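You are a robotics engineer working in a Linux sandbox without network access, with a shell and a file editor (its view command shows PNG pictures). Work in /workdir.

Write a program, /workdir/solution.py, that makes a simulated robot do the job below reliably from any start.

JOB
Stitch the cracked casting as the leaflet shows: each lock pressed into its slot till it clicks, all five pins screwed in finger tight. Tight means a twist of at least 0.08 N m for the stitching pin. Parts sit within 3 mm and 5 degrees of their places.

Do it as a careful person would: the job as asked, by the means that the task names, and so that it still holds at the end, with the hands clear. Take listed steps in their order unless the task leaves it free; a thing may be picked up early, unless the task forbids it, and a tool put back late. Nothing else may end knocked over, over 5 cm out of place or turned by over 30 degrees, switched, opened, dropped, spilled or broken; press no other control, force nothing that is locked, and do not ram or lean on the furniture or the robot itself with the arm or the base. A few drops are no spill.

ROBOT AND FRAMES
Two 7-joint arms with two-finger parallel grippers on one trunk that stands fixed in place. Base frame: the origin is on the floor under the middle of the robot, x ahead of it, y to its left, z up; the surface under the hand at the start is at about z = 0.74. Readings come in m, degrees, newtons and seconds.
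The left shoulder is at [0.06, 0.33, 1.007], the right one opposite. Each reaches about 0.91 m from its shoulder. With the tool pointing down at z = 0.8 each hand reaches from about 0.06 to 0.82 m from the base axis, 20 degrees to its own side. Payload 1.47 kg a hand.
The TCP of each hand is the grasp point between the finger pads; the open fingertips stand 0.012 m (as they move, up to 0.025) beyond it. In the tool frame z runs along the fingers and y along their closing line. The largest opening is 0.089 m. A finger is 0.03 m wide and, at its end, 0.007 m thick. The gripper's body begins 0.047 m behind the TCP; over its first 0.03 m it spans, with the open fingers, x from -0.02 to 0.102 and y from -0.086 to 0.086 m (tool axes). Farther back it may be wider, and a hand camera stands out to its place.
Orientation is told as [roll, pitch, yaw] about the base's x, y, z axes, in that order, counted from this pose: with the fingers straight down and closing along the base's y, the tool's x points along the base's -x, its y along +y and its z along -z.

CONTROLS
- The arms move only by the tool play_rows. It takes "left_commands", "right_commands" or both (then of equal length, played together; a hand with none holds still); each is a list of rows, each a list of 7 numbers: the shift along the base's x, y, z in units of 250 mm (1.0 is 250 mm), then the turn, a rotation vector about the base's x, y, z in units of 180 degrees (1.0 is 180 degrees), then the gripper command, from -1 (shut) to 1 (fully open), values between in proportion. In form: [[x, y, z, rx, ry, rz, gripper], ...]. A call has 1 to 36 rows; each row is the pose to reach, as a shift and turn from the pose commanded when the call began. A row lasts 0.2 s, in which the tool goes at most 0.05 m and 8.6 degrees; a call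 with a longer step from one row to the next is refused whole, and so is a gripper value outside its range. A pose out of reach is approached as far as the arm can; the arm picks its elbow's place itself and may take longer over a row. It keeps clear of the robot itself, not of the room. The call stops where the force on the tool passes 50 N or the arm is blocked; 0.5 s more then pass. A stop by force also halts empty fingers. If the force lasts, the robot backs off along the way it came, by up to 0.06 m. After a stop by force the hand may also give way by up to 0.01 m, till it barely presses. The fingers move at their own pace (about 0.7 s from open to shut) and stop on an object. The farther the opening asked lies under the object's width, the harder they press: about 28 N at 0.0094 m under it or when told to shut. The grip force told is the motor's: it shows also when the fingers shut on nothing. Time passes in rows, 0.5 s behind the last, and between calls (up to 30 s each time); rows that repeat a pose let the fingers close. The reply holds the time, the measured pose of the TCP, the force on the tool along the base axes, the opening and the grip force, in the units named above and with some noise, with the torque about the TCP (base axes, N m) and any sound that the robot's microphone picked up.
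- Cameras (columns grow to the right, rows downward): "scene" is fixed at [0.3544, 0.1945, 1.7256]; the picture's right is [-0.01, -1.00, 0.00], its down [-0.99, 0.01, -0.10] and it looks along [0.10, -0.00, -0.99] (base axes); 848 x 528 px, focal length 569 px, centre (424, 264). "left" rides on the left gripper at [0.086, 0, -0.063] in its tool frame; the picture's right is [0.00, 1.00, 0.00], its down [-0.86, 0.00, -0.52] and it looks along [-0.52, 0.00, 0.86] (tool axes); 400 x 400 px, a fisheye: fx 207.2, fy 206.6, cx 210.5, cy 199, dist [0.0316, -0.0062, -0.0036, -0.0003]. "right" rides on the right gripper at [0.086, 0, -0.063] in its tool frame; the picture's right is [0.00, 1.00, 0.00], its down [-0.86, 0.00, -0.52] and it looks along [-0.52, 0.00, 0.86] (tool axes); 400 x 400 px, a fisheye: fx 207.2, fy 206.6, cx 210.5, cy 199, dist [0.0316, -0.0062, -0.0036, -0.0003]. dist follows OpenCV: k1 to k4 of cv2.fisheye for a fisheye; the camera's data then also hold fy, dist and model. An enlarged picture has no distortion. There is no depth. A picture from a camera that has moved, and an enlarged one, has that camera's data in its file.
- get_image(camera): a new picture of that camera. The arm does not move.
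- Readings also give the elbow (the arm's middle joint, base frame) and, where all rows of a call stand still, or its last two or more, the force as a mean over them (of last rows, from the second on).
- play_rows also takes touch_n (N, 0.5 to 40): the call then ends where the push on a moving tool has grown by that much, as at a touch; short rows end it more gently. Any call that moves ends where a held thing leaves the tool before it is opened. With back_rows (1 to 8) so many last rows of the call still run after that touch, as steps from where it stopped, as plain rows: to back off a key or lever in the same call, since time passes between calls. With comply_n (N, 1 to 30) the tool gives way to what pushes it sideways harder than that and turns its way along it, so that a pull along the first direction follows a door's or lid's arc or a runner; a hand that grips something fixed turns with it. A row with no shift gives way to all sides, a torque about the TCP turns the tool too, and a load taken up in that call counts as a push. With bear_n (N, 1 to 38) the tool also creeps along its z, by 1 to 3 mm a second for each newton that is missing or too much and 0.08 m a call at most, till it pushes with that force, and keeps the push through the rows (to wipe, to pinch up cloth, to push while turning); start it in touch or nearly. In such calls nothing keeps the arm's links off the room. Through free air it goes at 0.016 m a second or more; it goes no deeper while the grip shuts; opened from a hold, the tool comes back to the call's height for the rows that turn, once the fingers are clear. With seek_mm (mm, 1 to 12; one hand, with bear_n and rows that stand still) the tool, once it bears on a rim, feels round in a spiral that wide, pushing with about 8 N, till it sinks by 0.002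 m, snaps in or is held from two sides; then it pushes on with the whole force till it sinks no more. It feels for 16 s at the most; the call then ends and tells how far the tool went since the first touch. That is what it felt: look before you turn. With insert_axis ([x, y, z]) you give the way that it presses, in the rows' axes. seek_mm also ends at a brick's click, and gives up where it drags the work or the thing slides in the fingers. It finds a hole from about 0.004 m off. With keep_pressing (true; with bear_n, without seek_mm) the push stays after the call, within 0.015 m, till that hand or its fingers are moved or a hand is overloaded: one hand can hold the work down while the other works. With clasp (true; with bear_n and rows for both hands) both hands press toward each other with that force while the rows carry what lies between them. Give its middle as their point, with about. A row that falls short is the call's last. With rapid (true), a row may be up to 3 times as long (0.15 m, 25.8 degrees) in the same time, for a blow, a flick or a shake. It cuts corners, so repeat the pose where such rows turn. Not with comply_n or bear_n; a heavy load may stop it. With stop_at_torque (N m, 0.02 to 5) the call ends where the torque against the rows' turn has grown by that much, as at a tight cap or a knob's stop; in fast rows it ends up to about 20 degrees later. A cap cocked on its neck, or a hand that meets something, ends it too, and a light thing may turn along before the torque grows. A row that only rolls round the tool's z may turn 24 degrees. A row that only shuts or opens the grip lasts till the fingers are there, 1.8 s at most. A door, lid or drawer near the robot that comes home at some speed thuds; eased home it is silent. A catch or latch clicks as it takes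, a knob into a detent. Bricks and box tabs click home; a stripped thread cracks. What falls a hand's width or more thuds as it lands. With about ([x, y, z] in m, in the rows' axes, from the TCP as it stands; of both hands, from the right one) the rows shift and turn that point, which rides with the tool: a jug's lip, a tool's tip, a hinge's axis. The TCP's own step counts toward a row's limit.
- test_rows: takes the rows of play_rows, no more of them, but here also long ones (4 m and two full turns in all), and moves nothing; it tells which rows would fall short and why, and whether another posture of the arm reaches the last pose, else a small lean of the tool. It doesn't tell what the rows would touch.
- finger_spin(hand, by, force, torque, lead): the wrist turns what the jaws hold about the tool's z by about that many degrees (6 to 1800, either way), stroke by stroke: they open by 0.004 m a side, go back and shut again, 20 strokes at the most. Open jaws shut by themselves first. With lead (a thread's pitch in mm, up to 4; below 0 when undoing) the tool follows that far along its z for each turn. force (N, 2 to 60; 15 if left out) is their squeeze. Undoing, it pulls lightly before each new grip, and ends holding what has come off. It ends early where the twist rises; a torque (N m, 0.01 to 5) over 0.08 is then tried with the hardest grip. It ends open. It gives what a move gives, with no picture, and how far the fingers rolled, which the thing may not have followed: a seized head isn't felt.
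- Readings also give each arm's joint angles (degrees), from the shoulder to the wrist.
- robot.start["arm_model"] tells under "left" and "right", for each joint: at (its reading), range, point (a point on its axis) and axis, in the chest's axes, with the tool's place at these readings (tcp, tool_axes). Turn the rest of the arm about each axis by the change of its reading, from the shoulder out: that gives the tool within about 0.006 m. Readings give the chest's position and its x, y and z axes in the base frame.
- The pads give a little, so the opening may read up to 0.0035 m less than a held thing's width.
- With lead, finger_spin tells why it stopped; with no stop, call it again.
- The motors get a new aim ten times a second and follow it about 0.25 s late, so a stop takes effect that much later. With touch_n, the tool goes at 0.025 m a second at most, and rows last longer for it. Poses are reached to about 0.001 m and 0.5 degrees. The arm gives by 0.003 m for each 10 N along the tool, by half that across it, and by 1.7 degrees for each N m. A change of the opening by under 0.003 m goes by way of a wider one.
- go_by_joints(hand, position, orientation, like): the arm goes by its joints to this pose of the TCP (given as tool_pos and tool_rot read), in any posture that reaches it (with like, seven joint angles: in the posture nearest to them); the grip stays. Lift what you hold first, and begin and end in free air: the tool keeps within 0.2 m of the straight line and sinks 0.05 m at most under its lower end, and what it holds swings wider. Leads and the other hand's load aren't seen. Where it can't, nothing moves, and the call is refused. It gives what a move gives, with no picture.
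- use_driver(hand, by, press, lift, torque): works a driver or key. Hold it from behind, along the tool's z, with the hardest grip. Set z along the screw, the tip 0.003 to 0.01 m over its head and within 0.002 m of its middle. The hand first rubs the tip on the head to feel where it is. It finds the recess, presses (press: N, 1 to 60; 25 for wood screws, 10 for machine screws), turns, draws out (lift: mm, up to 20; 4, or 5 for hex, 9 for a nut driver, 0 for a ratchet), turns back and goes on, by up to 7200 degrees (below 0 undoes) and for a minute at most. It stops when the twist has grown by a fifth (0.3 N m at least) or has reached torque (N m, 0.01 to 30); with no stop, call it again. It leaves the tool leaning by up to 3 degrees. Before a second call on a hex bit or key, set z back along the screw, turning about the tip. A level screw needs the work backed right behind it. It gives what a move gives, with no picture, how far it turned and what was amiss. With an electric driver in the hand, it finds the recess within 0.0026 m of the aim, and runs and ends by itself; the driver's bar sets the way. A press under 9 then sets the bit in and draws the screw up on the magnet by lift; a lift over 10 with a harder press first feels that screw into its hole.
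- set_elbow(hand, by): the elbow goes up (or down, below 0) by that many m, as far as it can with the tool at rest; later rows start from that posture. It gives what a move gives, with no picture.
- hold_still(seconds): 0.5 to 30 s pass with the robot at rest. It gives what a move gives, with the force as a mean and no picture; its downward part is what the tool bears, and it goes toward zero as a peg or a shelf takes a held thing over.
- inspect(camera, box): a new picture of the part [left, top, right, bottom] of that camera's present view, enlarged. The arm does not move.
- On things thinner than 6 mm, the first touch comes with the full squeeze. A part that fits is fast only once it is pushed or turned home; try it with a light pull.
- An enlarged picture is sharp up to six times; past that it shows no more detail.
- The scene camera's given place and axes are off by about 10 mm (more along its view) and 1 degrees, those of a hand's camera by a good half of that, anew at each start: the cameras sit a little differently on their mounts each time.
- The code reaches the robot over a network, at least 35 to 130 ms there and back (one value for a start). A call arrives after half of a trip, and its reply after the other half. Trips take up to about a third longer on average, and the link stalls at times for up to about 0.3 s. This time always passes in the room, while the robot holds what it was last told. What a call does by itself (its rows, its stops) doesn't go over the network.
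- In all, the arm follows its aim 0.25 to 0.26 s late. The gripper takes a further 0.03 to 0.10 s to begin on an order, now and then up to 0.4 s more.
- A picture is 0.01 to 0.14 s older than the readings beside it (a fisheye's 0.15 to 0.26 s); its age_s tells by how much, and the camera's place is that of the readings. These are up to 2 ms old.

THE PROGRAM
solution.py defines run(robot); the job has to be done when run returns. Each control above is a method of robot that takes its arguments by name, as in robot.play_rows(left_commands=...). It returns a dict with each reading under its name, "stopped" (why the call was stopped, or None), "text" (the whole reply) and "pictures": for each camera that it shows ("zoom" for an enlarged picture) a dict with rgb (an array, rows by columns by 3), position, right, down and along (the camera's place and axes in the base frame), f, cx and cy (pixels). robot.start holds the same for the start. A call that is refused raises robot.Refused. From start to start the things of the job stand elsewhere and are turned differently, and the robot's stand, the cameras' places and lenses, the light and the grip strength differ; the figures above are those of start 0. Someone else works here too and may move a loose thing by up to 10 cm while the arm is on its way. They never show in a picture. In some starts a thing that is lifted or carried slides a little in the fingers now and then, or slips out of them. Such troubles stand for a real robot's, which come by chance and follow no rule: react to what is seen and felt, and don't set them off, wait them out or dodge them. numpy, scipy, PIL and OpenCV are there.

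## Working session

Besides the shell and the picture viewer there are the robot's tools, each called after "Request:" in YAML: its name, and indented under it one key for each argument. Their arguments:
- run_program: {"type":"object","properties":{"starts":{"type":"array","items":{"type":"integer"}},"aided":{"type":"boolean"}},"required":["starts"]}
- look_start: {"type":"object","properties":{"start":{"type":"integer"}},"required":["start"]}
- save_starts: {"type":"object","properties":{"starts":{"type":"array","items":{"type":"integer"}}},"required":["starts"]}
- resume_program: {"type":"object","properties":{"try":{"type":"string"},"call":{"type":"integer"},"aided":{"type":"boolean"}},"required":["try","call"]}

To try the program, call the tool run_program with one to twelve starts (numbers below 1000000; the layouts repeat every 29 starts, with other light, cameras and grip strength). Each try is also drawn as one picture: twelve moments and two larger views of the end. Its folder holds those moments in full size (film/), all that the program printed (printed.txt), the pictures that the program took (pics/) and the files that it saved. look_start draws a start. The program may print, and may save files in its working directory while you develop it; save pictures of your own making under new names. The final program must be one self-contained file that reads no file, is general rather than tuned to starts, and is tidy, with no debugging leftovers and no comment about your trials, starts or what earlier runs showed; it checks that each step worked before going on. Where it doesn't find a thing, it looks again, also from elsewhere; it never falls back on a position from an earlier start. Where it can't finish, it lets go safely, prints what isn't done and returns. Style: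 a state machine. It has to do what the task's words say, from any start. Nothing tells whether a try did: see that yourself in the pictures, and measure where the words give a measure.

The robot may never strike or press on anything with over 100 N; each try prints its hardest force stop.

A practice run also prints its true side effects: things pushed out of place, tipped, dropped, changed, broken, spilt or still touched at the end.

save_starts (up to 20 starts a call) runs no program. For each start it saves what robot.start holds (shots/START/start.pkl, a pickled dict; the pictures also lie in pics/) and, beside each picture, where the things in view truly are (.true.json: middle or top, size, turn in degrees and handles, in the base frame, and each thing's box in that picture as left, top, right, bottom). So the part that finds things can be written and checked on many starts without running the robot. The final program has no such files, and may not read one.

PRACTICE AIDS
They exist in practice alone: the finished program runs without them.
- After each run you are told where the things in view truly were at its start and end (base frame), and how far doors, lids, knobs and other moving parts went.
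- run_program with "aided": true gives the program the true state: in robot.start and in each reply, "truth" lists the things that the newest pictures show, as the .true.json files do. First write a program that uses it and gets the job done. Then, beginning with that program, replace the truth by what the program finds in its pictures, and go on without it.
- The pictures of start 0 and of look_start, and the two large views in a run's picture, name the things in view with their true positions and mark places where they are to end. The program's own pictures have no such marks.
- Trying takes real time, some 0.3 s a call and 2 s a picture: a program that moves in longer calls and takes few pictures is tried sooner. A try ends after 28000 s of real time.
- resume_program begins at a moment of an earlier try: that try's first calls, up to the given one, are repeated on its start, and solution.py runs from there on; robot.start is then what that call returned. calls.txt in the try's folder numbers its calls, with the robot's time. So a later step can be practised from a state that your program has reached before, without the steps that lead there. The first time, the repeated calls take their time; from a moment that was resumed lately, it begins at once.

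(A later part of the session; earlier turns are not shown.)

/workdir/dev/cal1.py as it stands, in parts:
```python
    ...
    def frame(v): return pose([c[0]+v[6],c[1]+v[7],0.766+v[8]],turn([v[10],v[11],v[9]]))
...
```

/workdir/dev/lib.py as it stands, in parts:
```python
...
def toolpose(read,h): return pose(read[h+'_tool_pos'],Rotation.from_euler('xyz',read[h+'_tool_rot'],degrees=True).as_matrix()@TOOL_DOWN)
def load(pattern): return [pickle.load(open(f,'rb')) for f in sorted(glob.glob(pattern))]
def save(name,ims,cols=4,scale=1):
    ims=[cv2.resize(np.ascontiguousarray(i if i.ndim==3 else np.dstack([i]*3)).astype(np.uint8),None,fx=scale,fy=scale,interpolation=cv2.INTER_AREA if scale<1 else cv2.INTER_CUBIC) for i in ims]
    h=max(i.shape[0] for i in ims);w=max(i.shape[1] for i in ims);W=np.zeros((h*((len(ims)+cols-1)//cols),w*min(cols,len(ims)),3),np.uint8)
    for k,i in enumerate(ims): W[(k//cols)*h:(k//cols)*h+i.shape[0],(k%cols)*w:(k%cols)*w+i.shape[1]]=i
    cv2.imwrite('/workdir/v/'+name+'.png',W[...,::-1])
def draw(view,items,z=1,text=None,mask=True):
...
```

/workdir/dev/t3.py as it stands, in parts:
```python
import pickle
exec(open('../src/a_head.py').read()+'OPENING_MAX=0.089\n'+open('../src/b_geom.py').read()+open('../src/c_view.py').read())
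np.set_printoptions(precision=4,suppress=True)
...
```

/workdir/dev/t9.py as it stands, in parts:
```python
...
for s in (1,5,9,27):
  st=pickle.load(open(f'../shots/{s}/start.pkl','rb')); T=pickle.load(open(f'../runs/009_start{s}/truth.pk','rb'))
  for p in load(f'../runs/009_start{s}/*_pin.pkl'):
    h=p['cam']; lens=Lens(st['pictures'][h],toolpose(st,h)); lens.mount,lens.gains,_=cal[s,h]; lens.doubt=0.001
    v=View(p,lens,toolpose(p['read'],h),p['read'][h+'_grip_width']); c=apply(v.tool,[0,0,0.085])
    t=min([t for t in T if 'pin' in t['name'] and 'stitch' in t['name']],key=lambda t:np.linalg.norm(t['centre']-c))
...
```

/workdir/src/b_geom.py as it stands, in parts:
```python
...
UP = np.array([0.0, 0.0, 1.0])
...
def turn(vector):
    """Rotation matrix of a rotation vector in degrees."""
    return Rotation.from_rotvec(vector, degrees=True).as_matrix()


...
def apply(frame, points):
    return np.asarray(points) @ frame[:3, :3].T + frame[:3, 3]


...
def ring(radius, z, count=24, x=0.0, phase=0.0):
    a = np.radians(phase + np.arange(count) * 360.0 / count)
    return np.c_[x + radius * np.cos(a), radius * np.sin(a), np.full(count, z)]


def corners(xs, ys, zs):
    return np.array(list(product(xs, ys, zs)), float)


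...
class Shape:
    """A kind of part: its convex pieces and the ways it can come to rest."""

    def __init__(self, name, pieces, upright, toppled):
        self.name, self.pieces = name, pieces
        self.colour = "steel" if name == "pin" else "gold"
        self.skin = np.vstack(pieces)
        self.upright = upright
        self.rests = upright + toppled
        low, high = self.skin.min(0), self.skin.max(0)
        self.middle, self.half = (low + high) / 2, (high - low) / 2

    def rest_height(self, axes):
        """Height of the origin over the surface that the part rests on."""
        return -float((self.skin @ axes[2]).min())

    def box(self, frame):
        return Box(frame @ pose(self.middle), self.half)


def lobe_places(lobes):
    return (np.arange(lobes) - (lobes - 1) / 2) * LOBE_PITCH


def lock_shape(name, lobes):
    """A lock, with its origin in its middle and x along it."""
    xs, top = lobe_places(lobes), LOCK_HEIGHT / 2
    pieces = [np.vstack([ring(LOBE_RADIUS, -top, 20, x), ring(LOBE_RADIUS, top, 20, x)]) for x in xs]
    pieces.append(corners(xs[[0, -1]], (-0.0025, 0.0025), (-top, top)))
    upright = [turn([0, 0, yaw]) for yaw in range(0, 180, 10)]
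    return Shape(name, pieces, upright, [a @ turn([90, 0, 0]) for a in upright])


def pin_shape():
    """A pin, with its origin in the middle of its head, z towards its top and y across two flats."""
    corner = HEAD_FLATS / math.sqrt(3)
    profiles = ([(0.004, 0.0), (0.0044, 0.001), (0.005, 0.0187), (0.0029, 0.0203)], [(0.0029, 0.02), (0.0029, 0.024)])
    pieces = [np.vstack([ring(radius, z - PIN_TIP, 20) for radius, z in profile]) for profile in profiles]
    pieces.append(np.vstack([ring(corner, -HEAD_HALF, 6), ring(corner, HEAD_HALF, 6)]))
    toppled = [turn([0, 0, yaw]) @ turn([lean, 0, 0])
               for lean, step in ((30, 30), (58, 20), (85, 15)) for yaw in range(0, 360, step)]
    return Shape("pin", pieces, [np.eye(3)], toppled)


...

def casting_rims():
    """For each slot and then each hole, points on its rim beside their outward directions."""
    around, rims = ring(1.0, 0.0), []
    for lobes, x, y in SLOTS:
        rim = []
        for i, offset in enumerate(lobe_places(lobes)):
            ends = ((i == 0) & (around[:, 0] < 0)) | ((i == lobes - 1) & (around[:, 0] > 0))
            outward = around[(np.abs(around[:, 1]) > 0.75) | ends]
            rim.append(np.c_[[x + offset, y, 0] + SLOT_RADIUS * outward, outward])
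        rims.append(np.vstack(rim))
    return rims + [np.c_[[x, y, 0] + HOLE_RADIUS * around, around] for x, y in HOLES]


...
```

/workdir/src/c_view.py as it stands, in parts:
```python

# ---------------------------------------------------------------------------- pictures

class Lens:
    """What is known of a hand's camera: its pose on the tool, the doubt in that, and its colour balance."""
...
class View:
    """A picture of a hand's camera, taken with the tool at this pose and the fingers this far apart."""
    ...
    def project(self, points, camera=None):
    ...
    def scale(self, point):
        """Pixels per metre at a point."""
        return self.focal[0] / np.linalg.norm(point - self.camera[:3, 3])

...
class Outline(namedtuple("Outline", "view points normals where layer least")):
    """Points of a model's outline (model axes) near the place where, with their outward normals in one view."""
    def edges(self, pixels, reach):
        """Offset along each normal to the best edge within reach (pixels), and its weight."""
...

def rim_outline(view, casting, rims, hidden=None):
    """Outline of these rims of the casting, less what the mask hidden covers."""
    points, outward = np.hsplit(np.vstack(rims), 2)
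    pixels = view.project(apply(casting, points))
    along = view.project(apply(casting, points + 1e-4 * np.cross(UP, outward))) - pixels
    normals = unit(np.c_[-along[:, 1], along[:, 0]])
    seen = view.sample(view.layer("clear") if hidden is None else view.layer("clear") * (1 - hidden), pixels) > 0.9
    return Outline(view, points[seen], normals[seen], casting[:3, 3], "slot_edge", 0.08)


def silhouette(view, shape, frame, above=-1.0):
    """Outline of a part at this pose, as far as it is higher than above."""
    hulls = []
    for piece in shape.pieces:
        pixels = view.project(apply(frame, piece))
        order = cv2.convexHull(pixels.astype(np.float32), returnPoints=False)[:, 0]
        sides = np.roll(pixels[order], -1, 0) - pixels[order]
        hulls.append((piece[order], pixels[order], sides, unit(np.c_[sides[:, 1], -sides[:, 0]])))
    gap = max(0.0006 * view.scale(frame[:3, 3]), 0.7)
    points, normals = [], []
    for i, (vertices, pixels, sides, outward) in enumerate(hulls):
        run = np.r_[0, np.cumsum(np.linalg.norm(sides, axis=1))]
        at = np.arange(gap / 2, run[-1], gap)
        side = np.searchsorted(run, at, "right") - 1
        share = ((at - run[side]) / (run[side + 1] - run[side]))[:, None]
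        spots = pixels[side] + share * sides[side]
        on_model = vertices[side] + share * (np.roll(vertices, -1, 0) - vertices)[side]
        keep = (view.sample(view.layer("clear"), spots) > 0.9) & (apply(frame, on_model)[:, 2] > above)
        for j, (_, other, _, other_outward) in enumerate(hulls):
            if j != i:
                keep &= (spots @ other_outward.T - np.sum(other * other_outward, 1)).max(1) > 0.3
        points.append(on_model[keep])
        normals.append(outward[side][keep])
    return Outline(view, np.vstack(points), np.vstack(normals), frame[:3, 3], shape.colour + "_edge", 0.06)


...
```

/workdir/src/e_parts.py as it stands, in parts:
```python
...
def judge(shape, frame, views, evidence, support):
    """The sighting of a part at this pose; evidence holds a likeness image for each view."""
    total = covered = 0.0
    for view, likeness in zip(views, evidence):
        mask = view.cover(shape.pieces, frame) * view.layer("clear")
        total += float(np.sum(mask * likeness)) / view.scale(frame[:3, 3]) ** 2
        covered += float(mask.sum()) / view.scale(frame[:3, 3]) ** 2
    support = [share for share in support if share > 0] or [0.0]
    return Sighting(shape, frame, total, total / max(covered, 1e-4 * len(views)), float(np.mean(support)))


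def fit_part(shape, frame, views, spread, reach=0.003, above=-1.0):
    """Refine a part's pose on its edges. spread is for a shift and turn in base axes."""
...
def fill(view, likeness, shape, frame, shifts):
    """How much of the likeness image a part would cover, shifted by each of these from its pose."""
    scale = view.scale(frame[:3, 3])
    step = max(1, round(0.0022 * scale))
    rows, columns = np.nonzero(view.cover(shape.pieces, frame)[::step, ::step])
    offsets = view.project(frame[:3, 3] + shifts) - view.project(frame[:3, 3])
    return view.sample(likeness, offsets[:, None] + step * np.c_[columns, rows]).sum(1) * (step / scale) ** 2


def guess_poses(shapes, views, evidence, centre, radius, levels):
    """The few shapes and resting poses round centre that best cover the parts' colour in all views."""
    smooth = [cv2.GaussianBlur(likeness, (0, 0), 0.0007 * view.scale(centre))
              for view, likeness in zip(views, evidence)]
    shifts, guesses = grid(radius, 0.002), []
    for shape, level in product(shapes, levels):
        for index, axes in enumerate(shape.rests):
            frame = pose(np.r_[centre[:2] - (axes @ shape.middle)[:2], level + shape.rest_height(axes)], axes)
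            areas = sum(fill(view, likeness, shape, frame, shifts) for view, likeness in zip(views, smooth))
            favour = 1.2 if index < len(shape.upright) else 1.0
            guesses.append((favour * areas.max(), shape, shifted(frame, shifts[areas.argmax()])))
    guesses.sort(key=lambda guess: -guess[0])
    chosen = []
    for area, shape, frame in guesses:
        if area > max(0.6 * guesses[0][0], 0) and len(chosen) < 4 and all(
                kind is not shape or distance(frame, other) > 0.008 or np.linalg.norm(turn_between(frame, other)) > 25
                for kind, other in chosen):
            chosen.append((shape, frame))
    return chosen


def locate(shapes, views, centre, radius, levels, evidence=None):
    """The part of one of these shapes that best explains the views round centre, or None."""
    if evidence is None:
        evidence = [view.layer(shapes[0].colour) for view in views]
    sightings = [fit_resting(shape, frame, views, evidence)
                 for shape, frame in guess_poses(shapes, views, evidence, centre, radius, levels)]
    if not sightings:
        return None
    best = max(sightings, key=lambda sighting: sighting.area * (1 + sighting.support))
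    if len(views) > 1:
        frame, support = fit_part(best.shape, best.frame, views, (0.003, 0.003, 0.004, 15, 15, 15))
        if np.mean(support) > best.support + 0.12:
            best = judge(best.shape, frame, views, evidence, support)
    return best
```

View /workdir/v/m2.png

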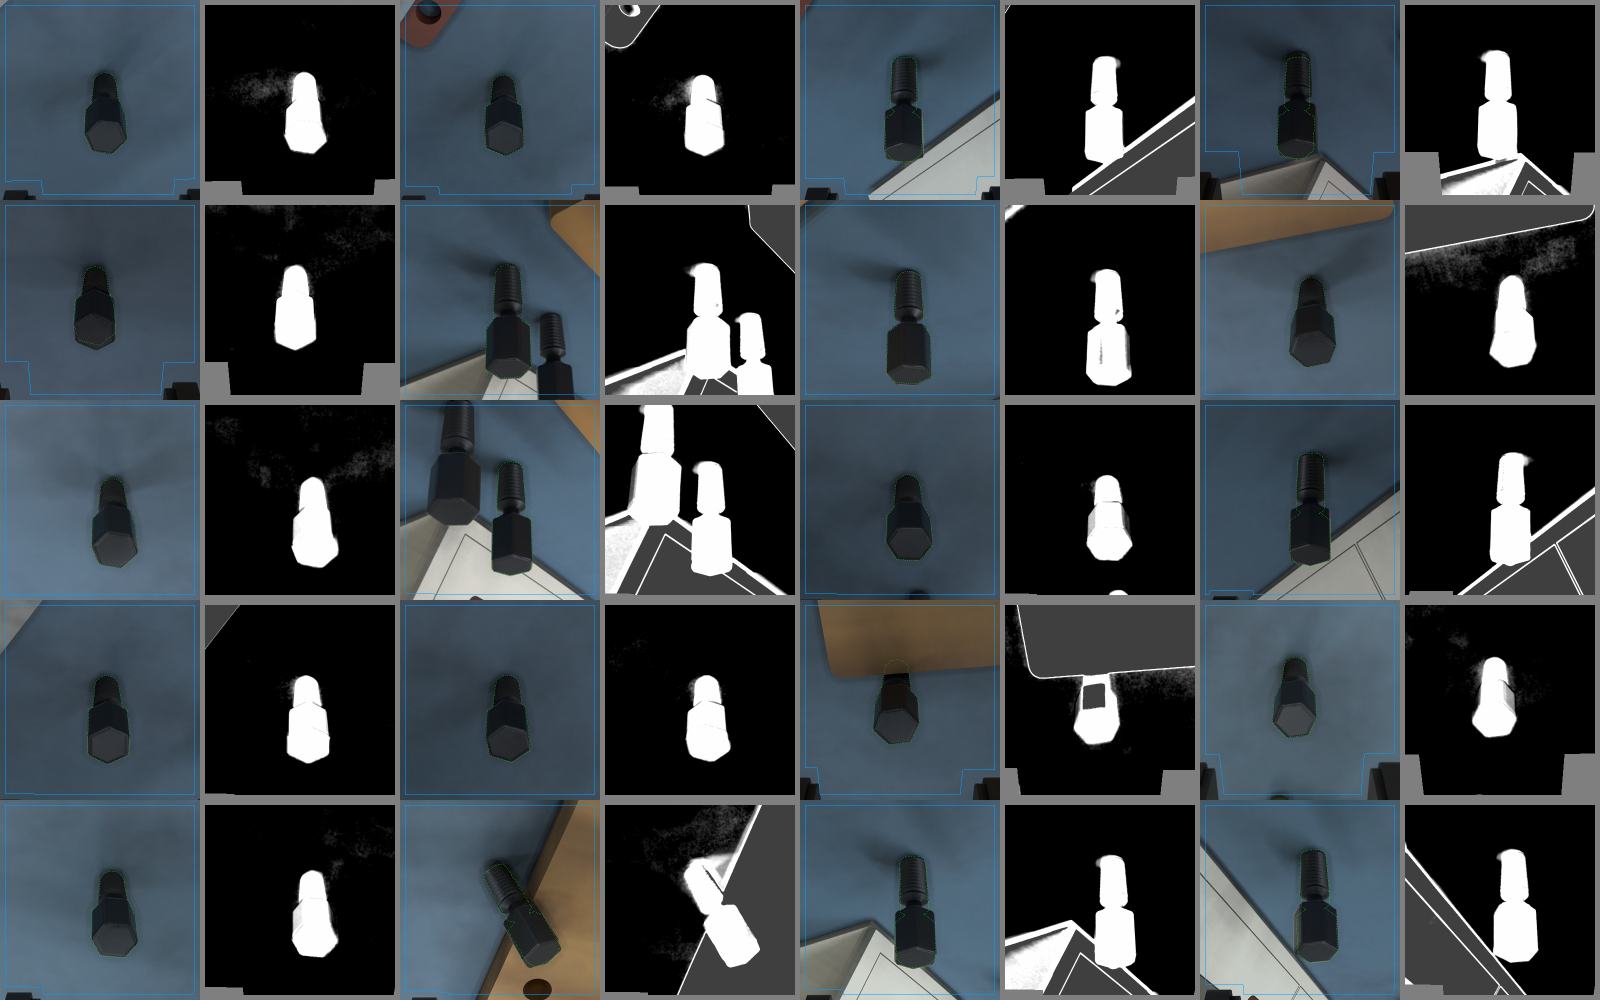

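View /workdir/v/m.png

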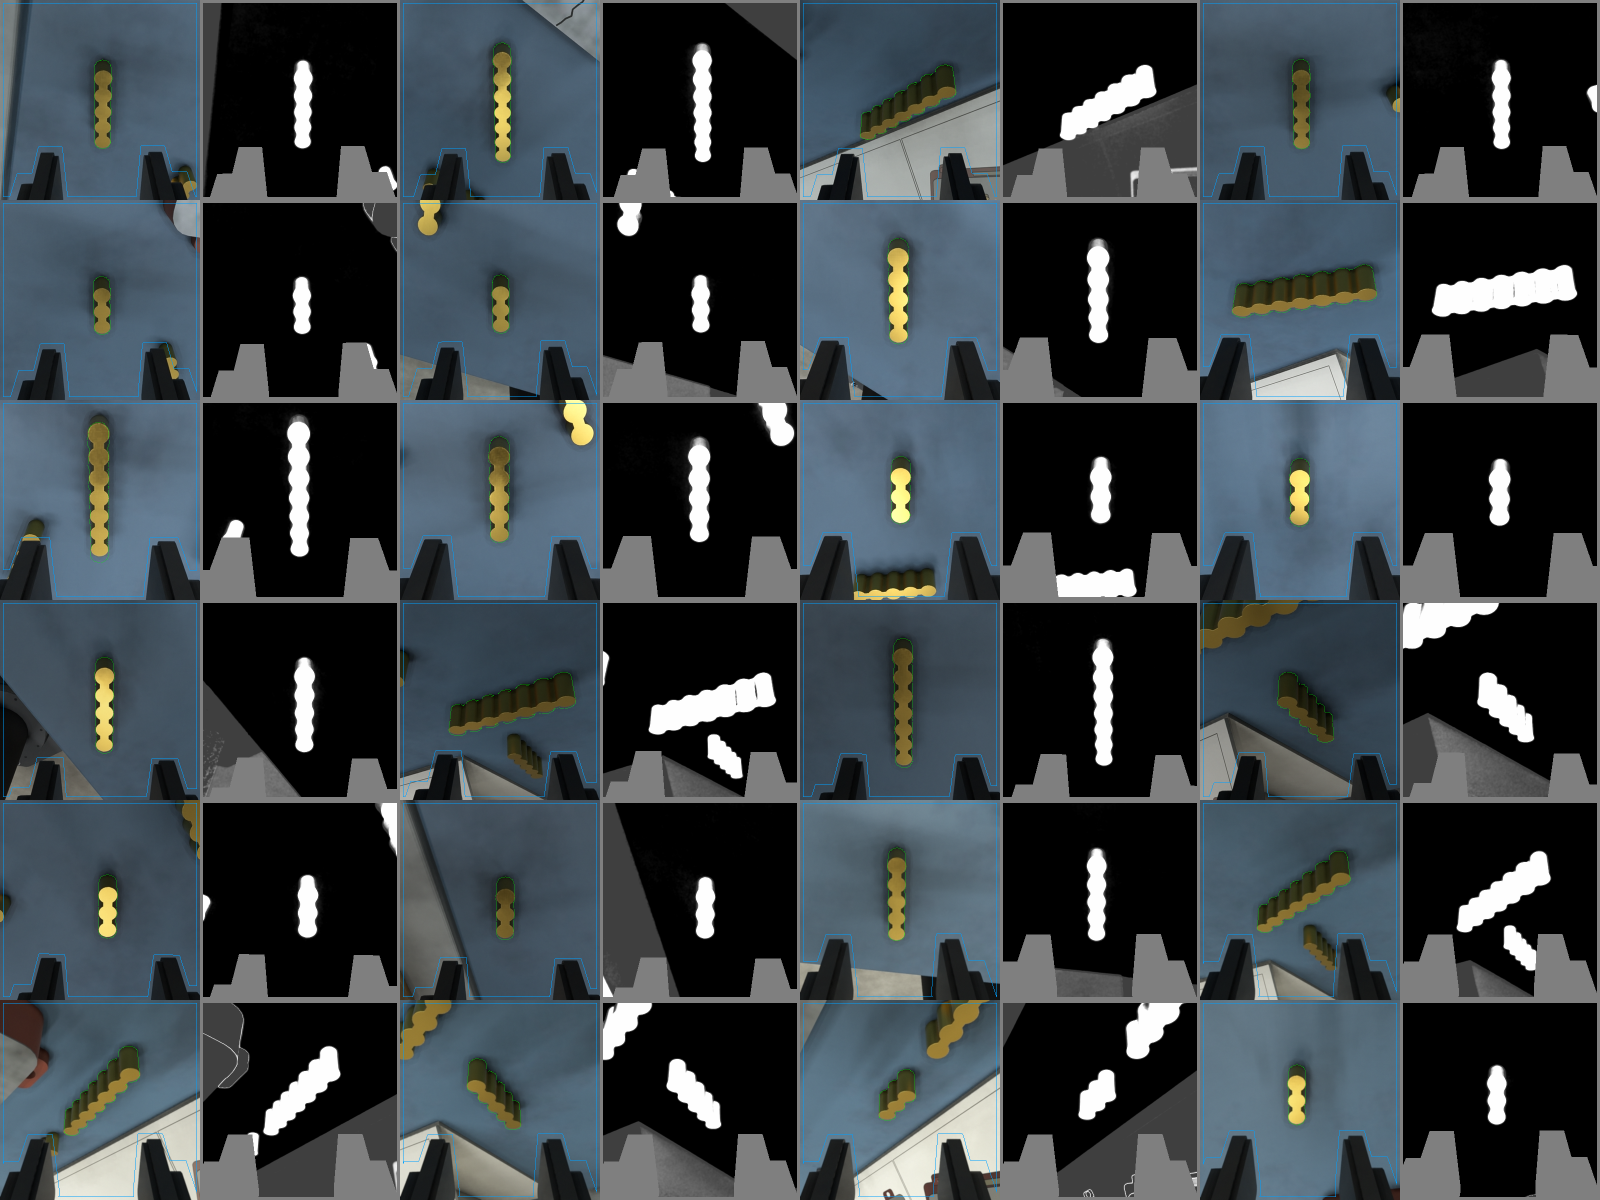

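```bash
cd /workdir/dev && cat > t10.py <<'E'
from lib import *
cal=pickle.load(open('cal.pk','rb')); D=[]
for s in (1,5,9,27):
  st=pickle.load(open(f'../shots/{s}/start.pkl','rb'))
  for p in load(f'../runs/009_start{s}/*_lock.pkl')[::2]:
    h=p['cam']; lens=Lens(st['pictures'][h],toolpose(st,h)); lens.mount,lens.gains,_=cal[s,h]; lens.doubt=0.001
    v=View(p,lens,toolpose(p['read'],h),p['read'][h+'_grip_width']); c=apply(v.tool,[0,0,0.085])
    r=locate(list(LOCKS.values()),[v],c,0.01,[TABLE]); D.append((v,r.frame,len(r.shape.pieces)-1))
def mk(q,n):
    rad,pitch,h,web,rb=q
    xs=(np.arange(n)-(n-1)/2)*pitch; top=h-0.008
    P=[np.vstack([ring(rb,-0.008,20,x),ring(rad,top,20,x)]) for x in xs]+[corners(xs[[0,-1]],(-web,web),(-0.008,top))]
    return Shape('lock',P,[np.eye(3)],[])
def cost(q,show=False):
    tot=0; ims=[]
    for k,(v,F,n) in enumerate(D):
        S=mk(q,n)
        F,sup=fit_part(S,F,[v],(0.003,0.003,0.001,0,0,20),0.001)
        o=silhouette(v,S,F); off,w=o.edges(v.project(apply(F,o.points)),4); tot+=np.mean(np.where(w>0,np.minimum(np.abs(off),2),2))
        if show:
            print(np.round(sup,2),end=' '); im=draw(v,[apply(F,o.points)],3); x,y=(v.project(F[:3,3])*3).astype(int); ims.append(im[max(y-300,0):y+300,max(x-200,0):x+200])
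    if show: save('m',ims[:8],4)
    return tot/len(D)
q=np.array([.005,.011,.016,.0025,.005]); best=cost(q,True); print(best)
for step in (0.0004,0.0002,0.0001):
    for i in range(5):
        for sg in (1,-1):
            for n in range(3):
                r=q.copy(); r[i]+=sg*step*(0.3 if i==1 else 1); c=cost(r)
                if c<best: q,best=r,c
                else: break
    print(q*1e3,best,flush=True)
cost(q,True)
E
python3 t10.py
```

```text
[0.71] [0.8] [0.78] [0.75] [0.53] [0.78] [0.72] [0.66] [0.78] [0.7] [0.82] [0.96] 0.8328362558718404
[ 5.  11.  15.2  1.7  4.6] 0.6553731747072162
[ 5.  11.  15.4  1.7  4.6] 0.6327228671319808
[ 5.1  11.06 15.6   1.7   4.6 ] 0.6250811346828158
[0.79] [0.94] [0.84] [0.82] [0.47] [0.89] [0.83] [0.76] [0.87] [0.74] [0.97] [0.99] 
```

View /workdir/v/m.png

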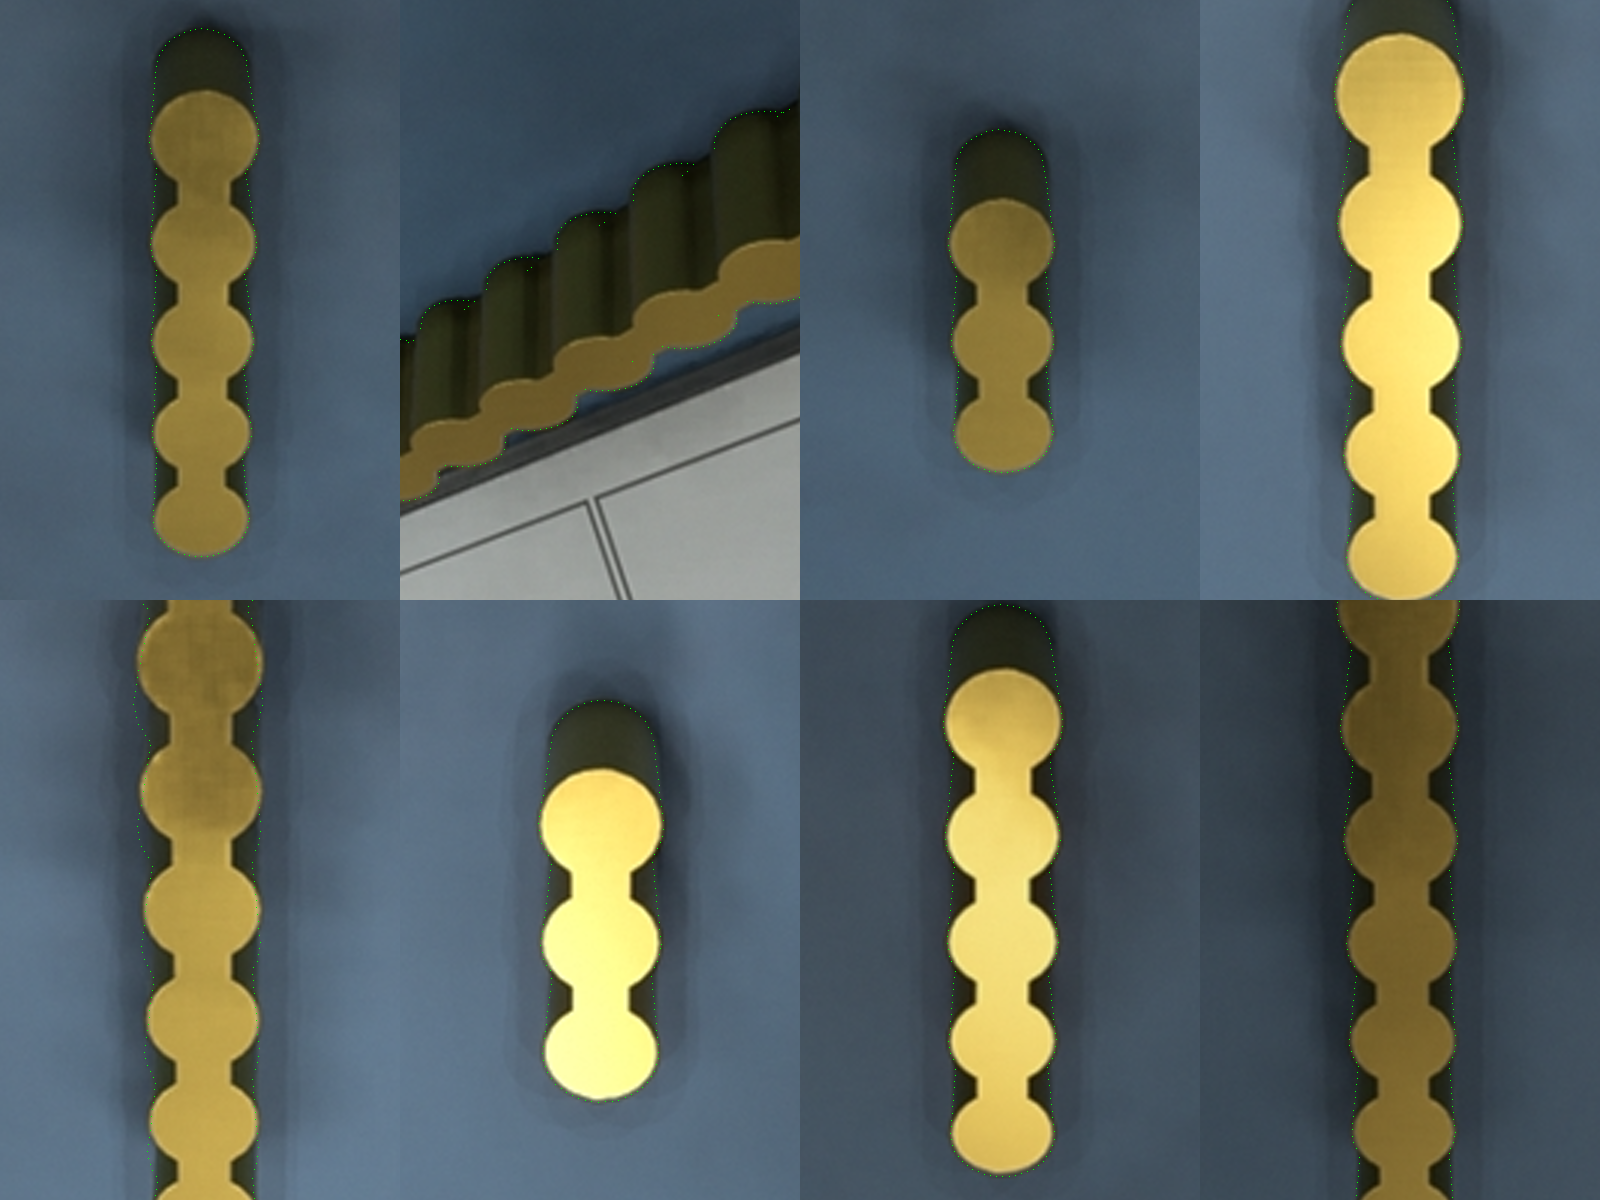

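```bash
cd /workdir && python3 - <<'E'
def sub(f,a,b):
    s=open(f).read(); assert a in s,(f,a); open(f,'w').write(s.replace(a,b))
sub('src/b_geom.py','''    """A kind of part: its convex pieces and the ways it can come to rest."""

    def __init__(self, name, pieces, upright, toppled):
        self.name, self.pieces = name, pieces
''','''    """A kind of part: its convex pieces, the rim of its bright top if any, and the ways it can come to rest."""

    def __init__(self, name, pieces, top_rim, upright, toppled):
        self.name, self.pieces, self.top_rim = name, pieces, top_rim
''')
sub('src/b_geom.py','''def lock_shape(name, lobes):''','''def lobed_rim(lobes, radius, centre):
    """Points on the level rim of a row of lobes, beside their outward directions."""
    around, rim = ring(1.0, 0.0, 36), []
    for i, offset in enumerate(lobe_places(lobes)):
        ends = ((i == 0) & (around[:, 0] < 0.5)) | ((i == lobes - 1) & (around[:, 0] > -0.5))
        outward = around[(np.abs(around[:, 1]) > 0.62) | ends]
        rim.append(np.c_[np.add(centre, [offset, 0, 0]) + radius * outward, outward])
    return np.vstack(rim)


def lock_shape(name, lobes):''')
sub('src/b_geom.py','''np.vstack([ring(LOBE_RADIUS, -top, 20, x), ring''','''np.vstack([ring(0.94 * LOBE_RADIUS, -top, 20, x), ring''')
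sub('src/b_geom.py','''corners(xs[[0, -1]], (-0.0025, 0.0025), (-top, top)))''','''corners(xs[[0, -1]], (-0.002, 0.002), (-top, top)))''')
sub('src/b_geom.py','''    return Shape(name, pieces, upright, [a @ turn([90, 0, 0]) for a in upright])''','''    toppled = [axes @ turn([90, 0, 0]) for axes in upright]
    return Shape(name, pieces, lobed_rim(lobes, LOBE_RADIUS, [0, 0, top]), upright, toppled)''')
sub('src/b_geom.py','Shape("pin", pieces, [np.eye(3)]','Shape("pin", pieces, None, [np.eye(3)]')
s=open('src/b_geom.py').read(); a=s.index('\n\ndef casting_rims')
s=s[:a]+'''RIMS = ([lobed_rim(lobes, SLOT_RADIUS, [x, y, 0]) for lobes, x, y in SLOTS]
        + [lobed_rim(1, HOLE_RADIUS, [x, y, 0]) for x, y in HOLES])
'''
open('src/b_geom.py','w').write(s)
sub('src/c_view.py','''    """Outline of these rims of the casting, less what the mask hidden covers."""
    points, outward = np.hsplit(np.vstack(rims), 2)
    pixels = view.project(apply(casting, points))
    along = view.project(apply(casting, points + 1e-4 * np.cross(UP, outward))) - pixels''','''    """Outline of rims on the top of a thing at this pose, less what the mask hidden covers."""
    points, outward = np.hsplit(np.vstack(rims), 2)
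    pixels = view.project(apply(frame, points))
    along = view.project(apply(frame, points + 1e-4 * np.cross(UP, outward))) - pixels''')
sub('src/c_view.py','def rim_outline(view, casting, rims','def rim_outline(view, frame, rims')
sub('src/c_view.py','normals[seen], casting[:3, 3], "slot_edge"','normals[seen], frame[:3, 3], "slot_edge"')
sub('src/c_view.py','''    return Outline(view, np.vstack(points), np.vstack(normals), frame''','''    if shape.top_rim is not None and frame[2, 2] > 0.7:
        top = rim_outline(view, frame, [shape.top_rim])
        points.append(top.points)
        normals.append(top.normals)
    return Outline(view, np.vstack(points), np.vstack(normals), frame''')
sub('src/e_parts.py','''            favour = 1.2 if index < len(shape.upright) else 1.0
''','''            favour = 1.25 if index < len(shape.upright) else 1.0
''')
sub('src/e_parts.py','key=lambda sighting: sighting.area * (1 + sighting.support))','key=lambda sighting: sighting.area * (0.3 + sighting.support))')
E
cd dev && python3 t7.py pin | cut -c1-100; python3 t7.py lock | awk '{print $3,$(NF-1)}' | xargs; python3 t7.py lock | cut -c1-70 | head -12
```

```text
1 left pin stitch [-0.4  0.1  0.2] yaw 1.2 lean 0 0 like 0.86 sup 1.00 0.2s
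1 left pin stitch [-0.5  0.4  0.3] yaw 1.2 lean 0 0 like 0.93 sup 1.00 0.2s
1 left pin stitch [ 4.8 -8.7 -5.4] yaw 25.3 lean 58 0 like 0.94 sup 0.73 0.2s
1 right pin stitch [4.2 2.7 0.3] yaw -0.0 lean 0 0 like 0.97 sup 0.68 0.2s
1 right pin stitch [-0.6  2.7  0.3] yaw 12.3 lean 0 0 like 0.94 sup 0.64 0.2s
5 right pin stitch [1.1 0.8 0.3] yaw 4.3 lean 0 0 like 0.93 sup 0.91 0.2s
5 right pin stitch [3.1 3.2 0.4] yaw 2.0 lean 0 0 like 0.87 sup 0.82 0.2s
5 right pin stitch [-0.2 -0.7  0.2] yaw 0.6 lean 0 0 like 0.89 sup 1.00 0.2s
5 right pin stitch [-0.4 -0.8  0.3] yaw 0.5 lean 0 0 like 0.90 sup 0.97 0.2s
5 right pin stitch [-0.   0.   0.2] yaw -0.3 lean 0 0 like 0.92 sup 0.93 0.2s
9 left pin stitch [ 1.1 -0.1  0.1] yaw 0.5 lean 0 0 like 0.78 sup 1.00 0.2s
9 left pin stitch [ 2.7 -5.4 -5.5] yaw 29.3 lean 58 0 like 0.89 sup 0.65 0.3s
9 left pin stitch [0.7 0.2 0.1] yaw -0.4 lean 0 0 like 0.91 sup 0.99 0.2s
9 left pin stitch [ 1.3 -0.3  0.1] yaw -1.2 lean 0 0 like 0.89 sup 0.92 0.2s
9 right pin stitch [ 0.5 -1.4 -0.7] yaw 1.8 lean 0 0 like 0.47 sup 0.81 0.2s
27 left pin stitch [0.  0.5 0.2] yaw -0.0 lean 0 0 like 0.81 sup 1.00 0.2s
27 right pin stitch [0.3 0.2 0.2] yaw -0.8 lean 0 0 like 0.84 sup 0.99 0.2s
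27 right pin stitch [ 0.4 -0.6  0.6] yaw -2.6 lean 30 31 like 0.87 sup 0.91 0.2s
27 right pin stitch [ 3.8  8.6 -5.4] yaw -24.3 lean 58 0 like 0.92 sup 0.72 0.2s
27 right pin stitch [ 1.3  6.5 -5.5] yaw -6.8 lean 58 0 like 0.92 sup 0.65 0.2s
medium 0.84 long 0.76 long 0.70 medium 0.83 short 0.87 short 0.80 medium 0.84 long 0.66 long 0.85 medium 0.87 short 0.82 short 0.85 medium 0.76 long 0.68 long 0.71 medium 0.91 short 0.79 short 0.82 medium 0.76 long 0.67 long 0.77 medium 0.79 short 0.79 short 0.78
1 left medium lock medium [-1.1 -0.7 -0.1] yaw -0.7 lean 0 0 like 0.87
1 left long lock long s [-0.4  1.  -0.1] yaw -0.1 lean 0 0 like 0.86 s
1 left long lock long s [ 1.2 -0.9 -0. ] yaw -0.6 lean 0 0 like 0.90 s
1 left medium lock medium [-1.2  0.5 -0. ] yaw -0.2 lean 0 0 like 0.86
1 left short lock short  [-0.6  0.5 -0.1] yaw 0.2 lean 0 0 like 0.84 s
1 left short lock short  [-0.3  0.7 -0.1] yaw -0.1 lean 0 0 like 0.84 
5 left medium lock medium [-0.4  0.6 -0.1] yaw 0.1 lean 0 0 like 0.82 
5 left long lock long s [ 0.8 -0.2 -0.9] yaw 0.4 lean 0 0 like 0.90 su
5 left long lock long s [ 0.5  0.3 -0.3] yaw 0.1 lean 0 0 like 0.83 su
5 left medium lock medium [ 0.3  0.3 -0.2] yaw -0.3 lean 0 0 like 0.81
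5 left short lock short  [ 0.3  0.8 -0. ] yaw -0.6 lean 0 0 like 0.85 
5 left short lock short  [ 0.1 -0.3 -0.1] yaw -0.4 lean 0 0 like 0.83 
```

```bash
cd /workdir && python3 - <<'E'
def sub(f,a,b):
    s=open(f).read(); assert a in s,(f,a); open(f,'w').write(s.replace(a,b))
sub('src/e_parts.py','''        total += float(np.sum(mask * likeness)) / view.scale(frame[:3, 3]) ** 2
        covered += float(mask.sum()) / view.scale(frame[:3, 3]) ** 2
''','''        total += float(np.sum(mask * likeness)) / view.focal.prod()
        covered += float(mask.sum()) / view.focal.prod()
''')
sub('src/e_parts.py','total / max(covered, 1e-4 * len(views))','total / max(covered, 1e-4)')
sub('src/e_parts.py','''    scale = view.scale(frame[:3, 3])
    step = max(1, round(0.0022 * scale))
''','''    step = max(1, round(0.0022 * view.scale(frame[:3, 3])))
''')
sub('src/e_parts.py','.sum(1) * (step / scale) ** 2','.sum(1) * step ** 2 / view.focal.prod()')
E
cd dev && python3 t7.py pin | cut -c1-100 | grep -v "lean 0 0"; python3 t7.py lock | grep -v "lean 0 0"
```

```text
27 right pin stitch [ 0.4 -0.6  0.6] yaw -2.7 lean 30 31 like 0.88 sup 0.91 0.4s
```

```bash
cd /workdir && python3 - <<'E'
import json,glob,numpy as np
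for s in range(29):
    T={}
    for f in glob.glob(f'shots/{s}/pics/*.true.json'):
        d=json.load(open(f)); d=d if isinstance(d,list) else d.get('things',d)
        for t in d: T[(t['name'],tuple(np.round(t.get('centre',t.get('top')),2)))]=t
    if s==0: print(set(k[0] for k in T)); print([t for t in T.values() if 'rack' in t['name']])
    g=lambda n:[t for t in T.values() if n in t['name']]
    c=g('casting'); r=g('pin rack')
    print(s,c[0]['centre'][:2] if c else None,(r[0]['centre'][:2],r[0]['yaw']) if r else None,len(g('stitching lock')),len(g('stitching pin')))
E
```

```text
{'stitching pin', 'short stitching lock', 'red nylon wheel', 'pin rack', 'brass wire wheel', 'long stitching lock', 'cracked casting', 'medium stitching lock'}
[{'name': 'pin rack', 'centre': [0.592, -0.065, 0.749], 'size': [0.08, 0.168, 0.018], 'yaw': -90.0, 'tilt': 0, 'foot_top_z': [0.74, 0.758], 'box': [15, 161, 55, 216]}, {'name': 'cracked casting', 'centre': [0.582, 0.17, 0.753], 'size': [0.26, 0.144, 0.026], 'yaw': -90.0, 'tilt': 0, 'foot_top_z': [0.74, 0.766], 'box': [47, 154, 148, 210]}]
0 [0.582, 0.17] ([0.592, -0.065], -90.0) 6 5
1 [0.632, 0.22] ([0.642, -0.015], -90.0) 6 5
2 [0.582, 0.22] ([0.513, 0.014], -102.0) 6 5
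3 [0.632, 0.07] ([0.642, -0.165], -90.0) 6 5
4 [0.532, 0.12] ([0.542, -0.115], -90.0) 6 5
5 None None 6 5
6 [0.582, 0.12] ([0.592, -0.115], -90.0) 6 5
7 [0.532, 0.17] ([0.542, -0.065], -90.0) 6 5
8 [0.582, 0.17] ([0.592, -0.065], -90.0) 6 5
9 None ([0.691, -0.119], -92.0) 6 5
10 [0.582, 0.12] ([0.592, -0.115], -90.0) 6 5
11 [0.632, 0.12] ([0.642, -0.115], -90.0) 6 5
12 [0.532, 0.12] ([0.542, -0.115], -90.0) 6 5
13 [0.532, 0.17] ([0.542, -0.065], -90.0) 6 5
14 None None 6 5
15 [0.582, 0.17] ([0.592, -0.065], -90.0) 6 5
16 [0.582, 0.17] ([0.592, -0.065], -90.0) 6 5
17 [0.582, 0.22] ([0.592, -0.015], -90.0) 6 5
18 [0.582, 0.17] ([0.592, -0.065], -90.0) 6 5
19 [0.532, 0.22] ([0.542, -0.015], -90.0) 6 5
20 [0.582, 0.12] ([0.605, -0.109], -90.0) 6 5
21 [0.632, 0.12] ([0.642, -0.115], -90.0) 6 5
22 [0.532, 0.12] ([0.542, -0.115], -90.0) 6 5
23 [0.532, 0.22] ([0.542, -0.015], -90.0) 6 5
24 [0.582, 0.12] ([0.592, -0.115], -90.0) 6 5
25 [0.582, 0.17] ([0.592, -0.065], -90.0) 6 5
26 None None 6 5
27 [0.532, 0.12] ([0.503, -0.11], -110.0) 6 5
28 [0.632, 0.07] ([0.642, -0.165], -90.0) 6 5
```

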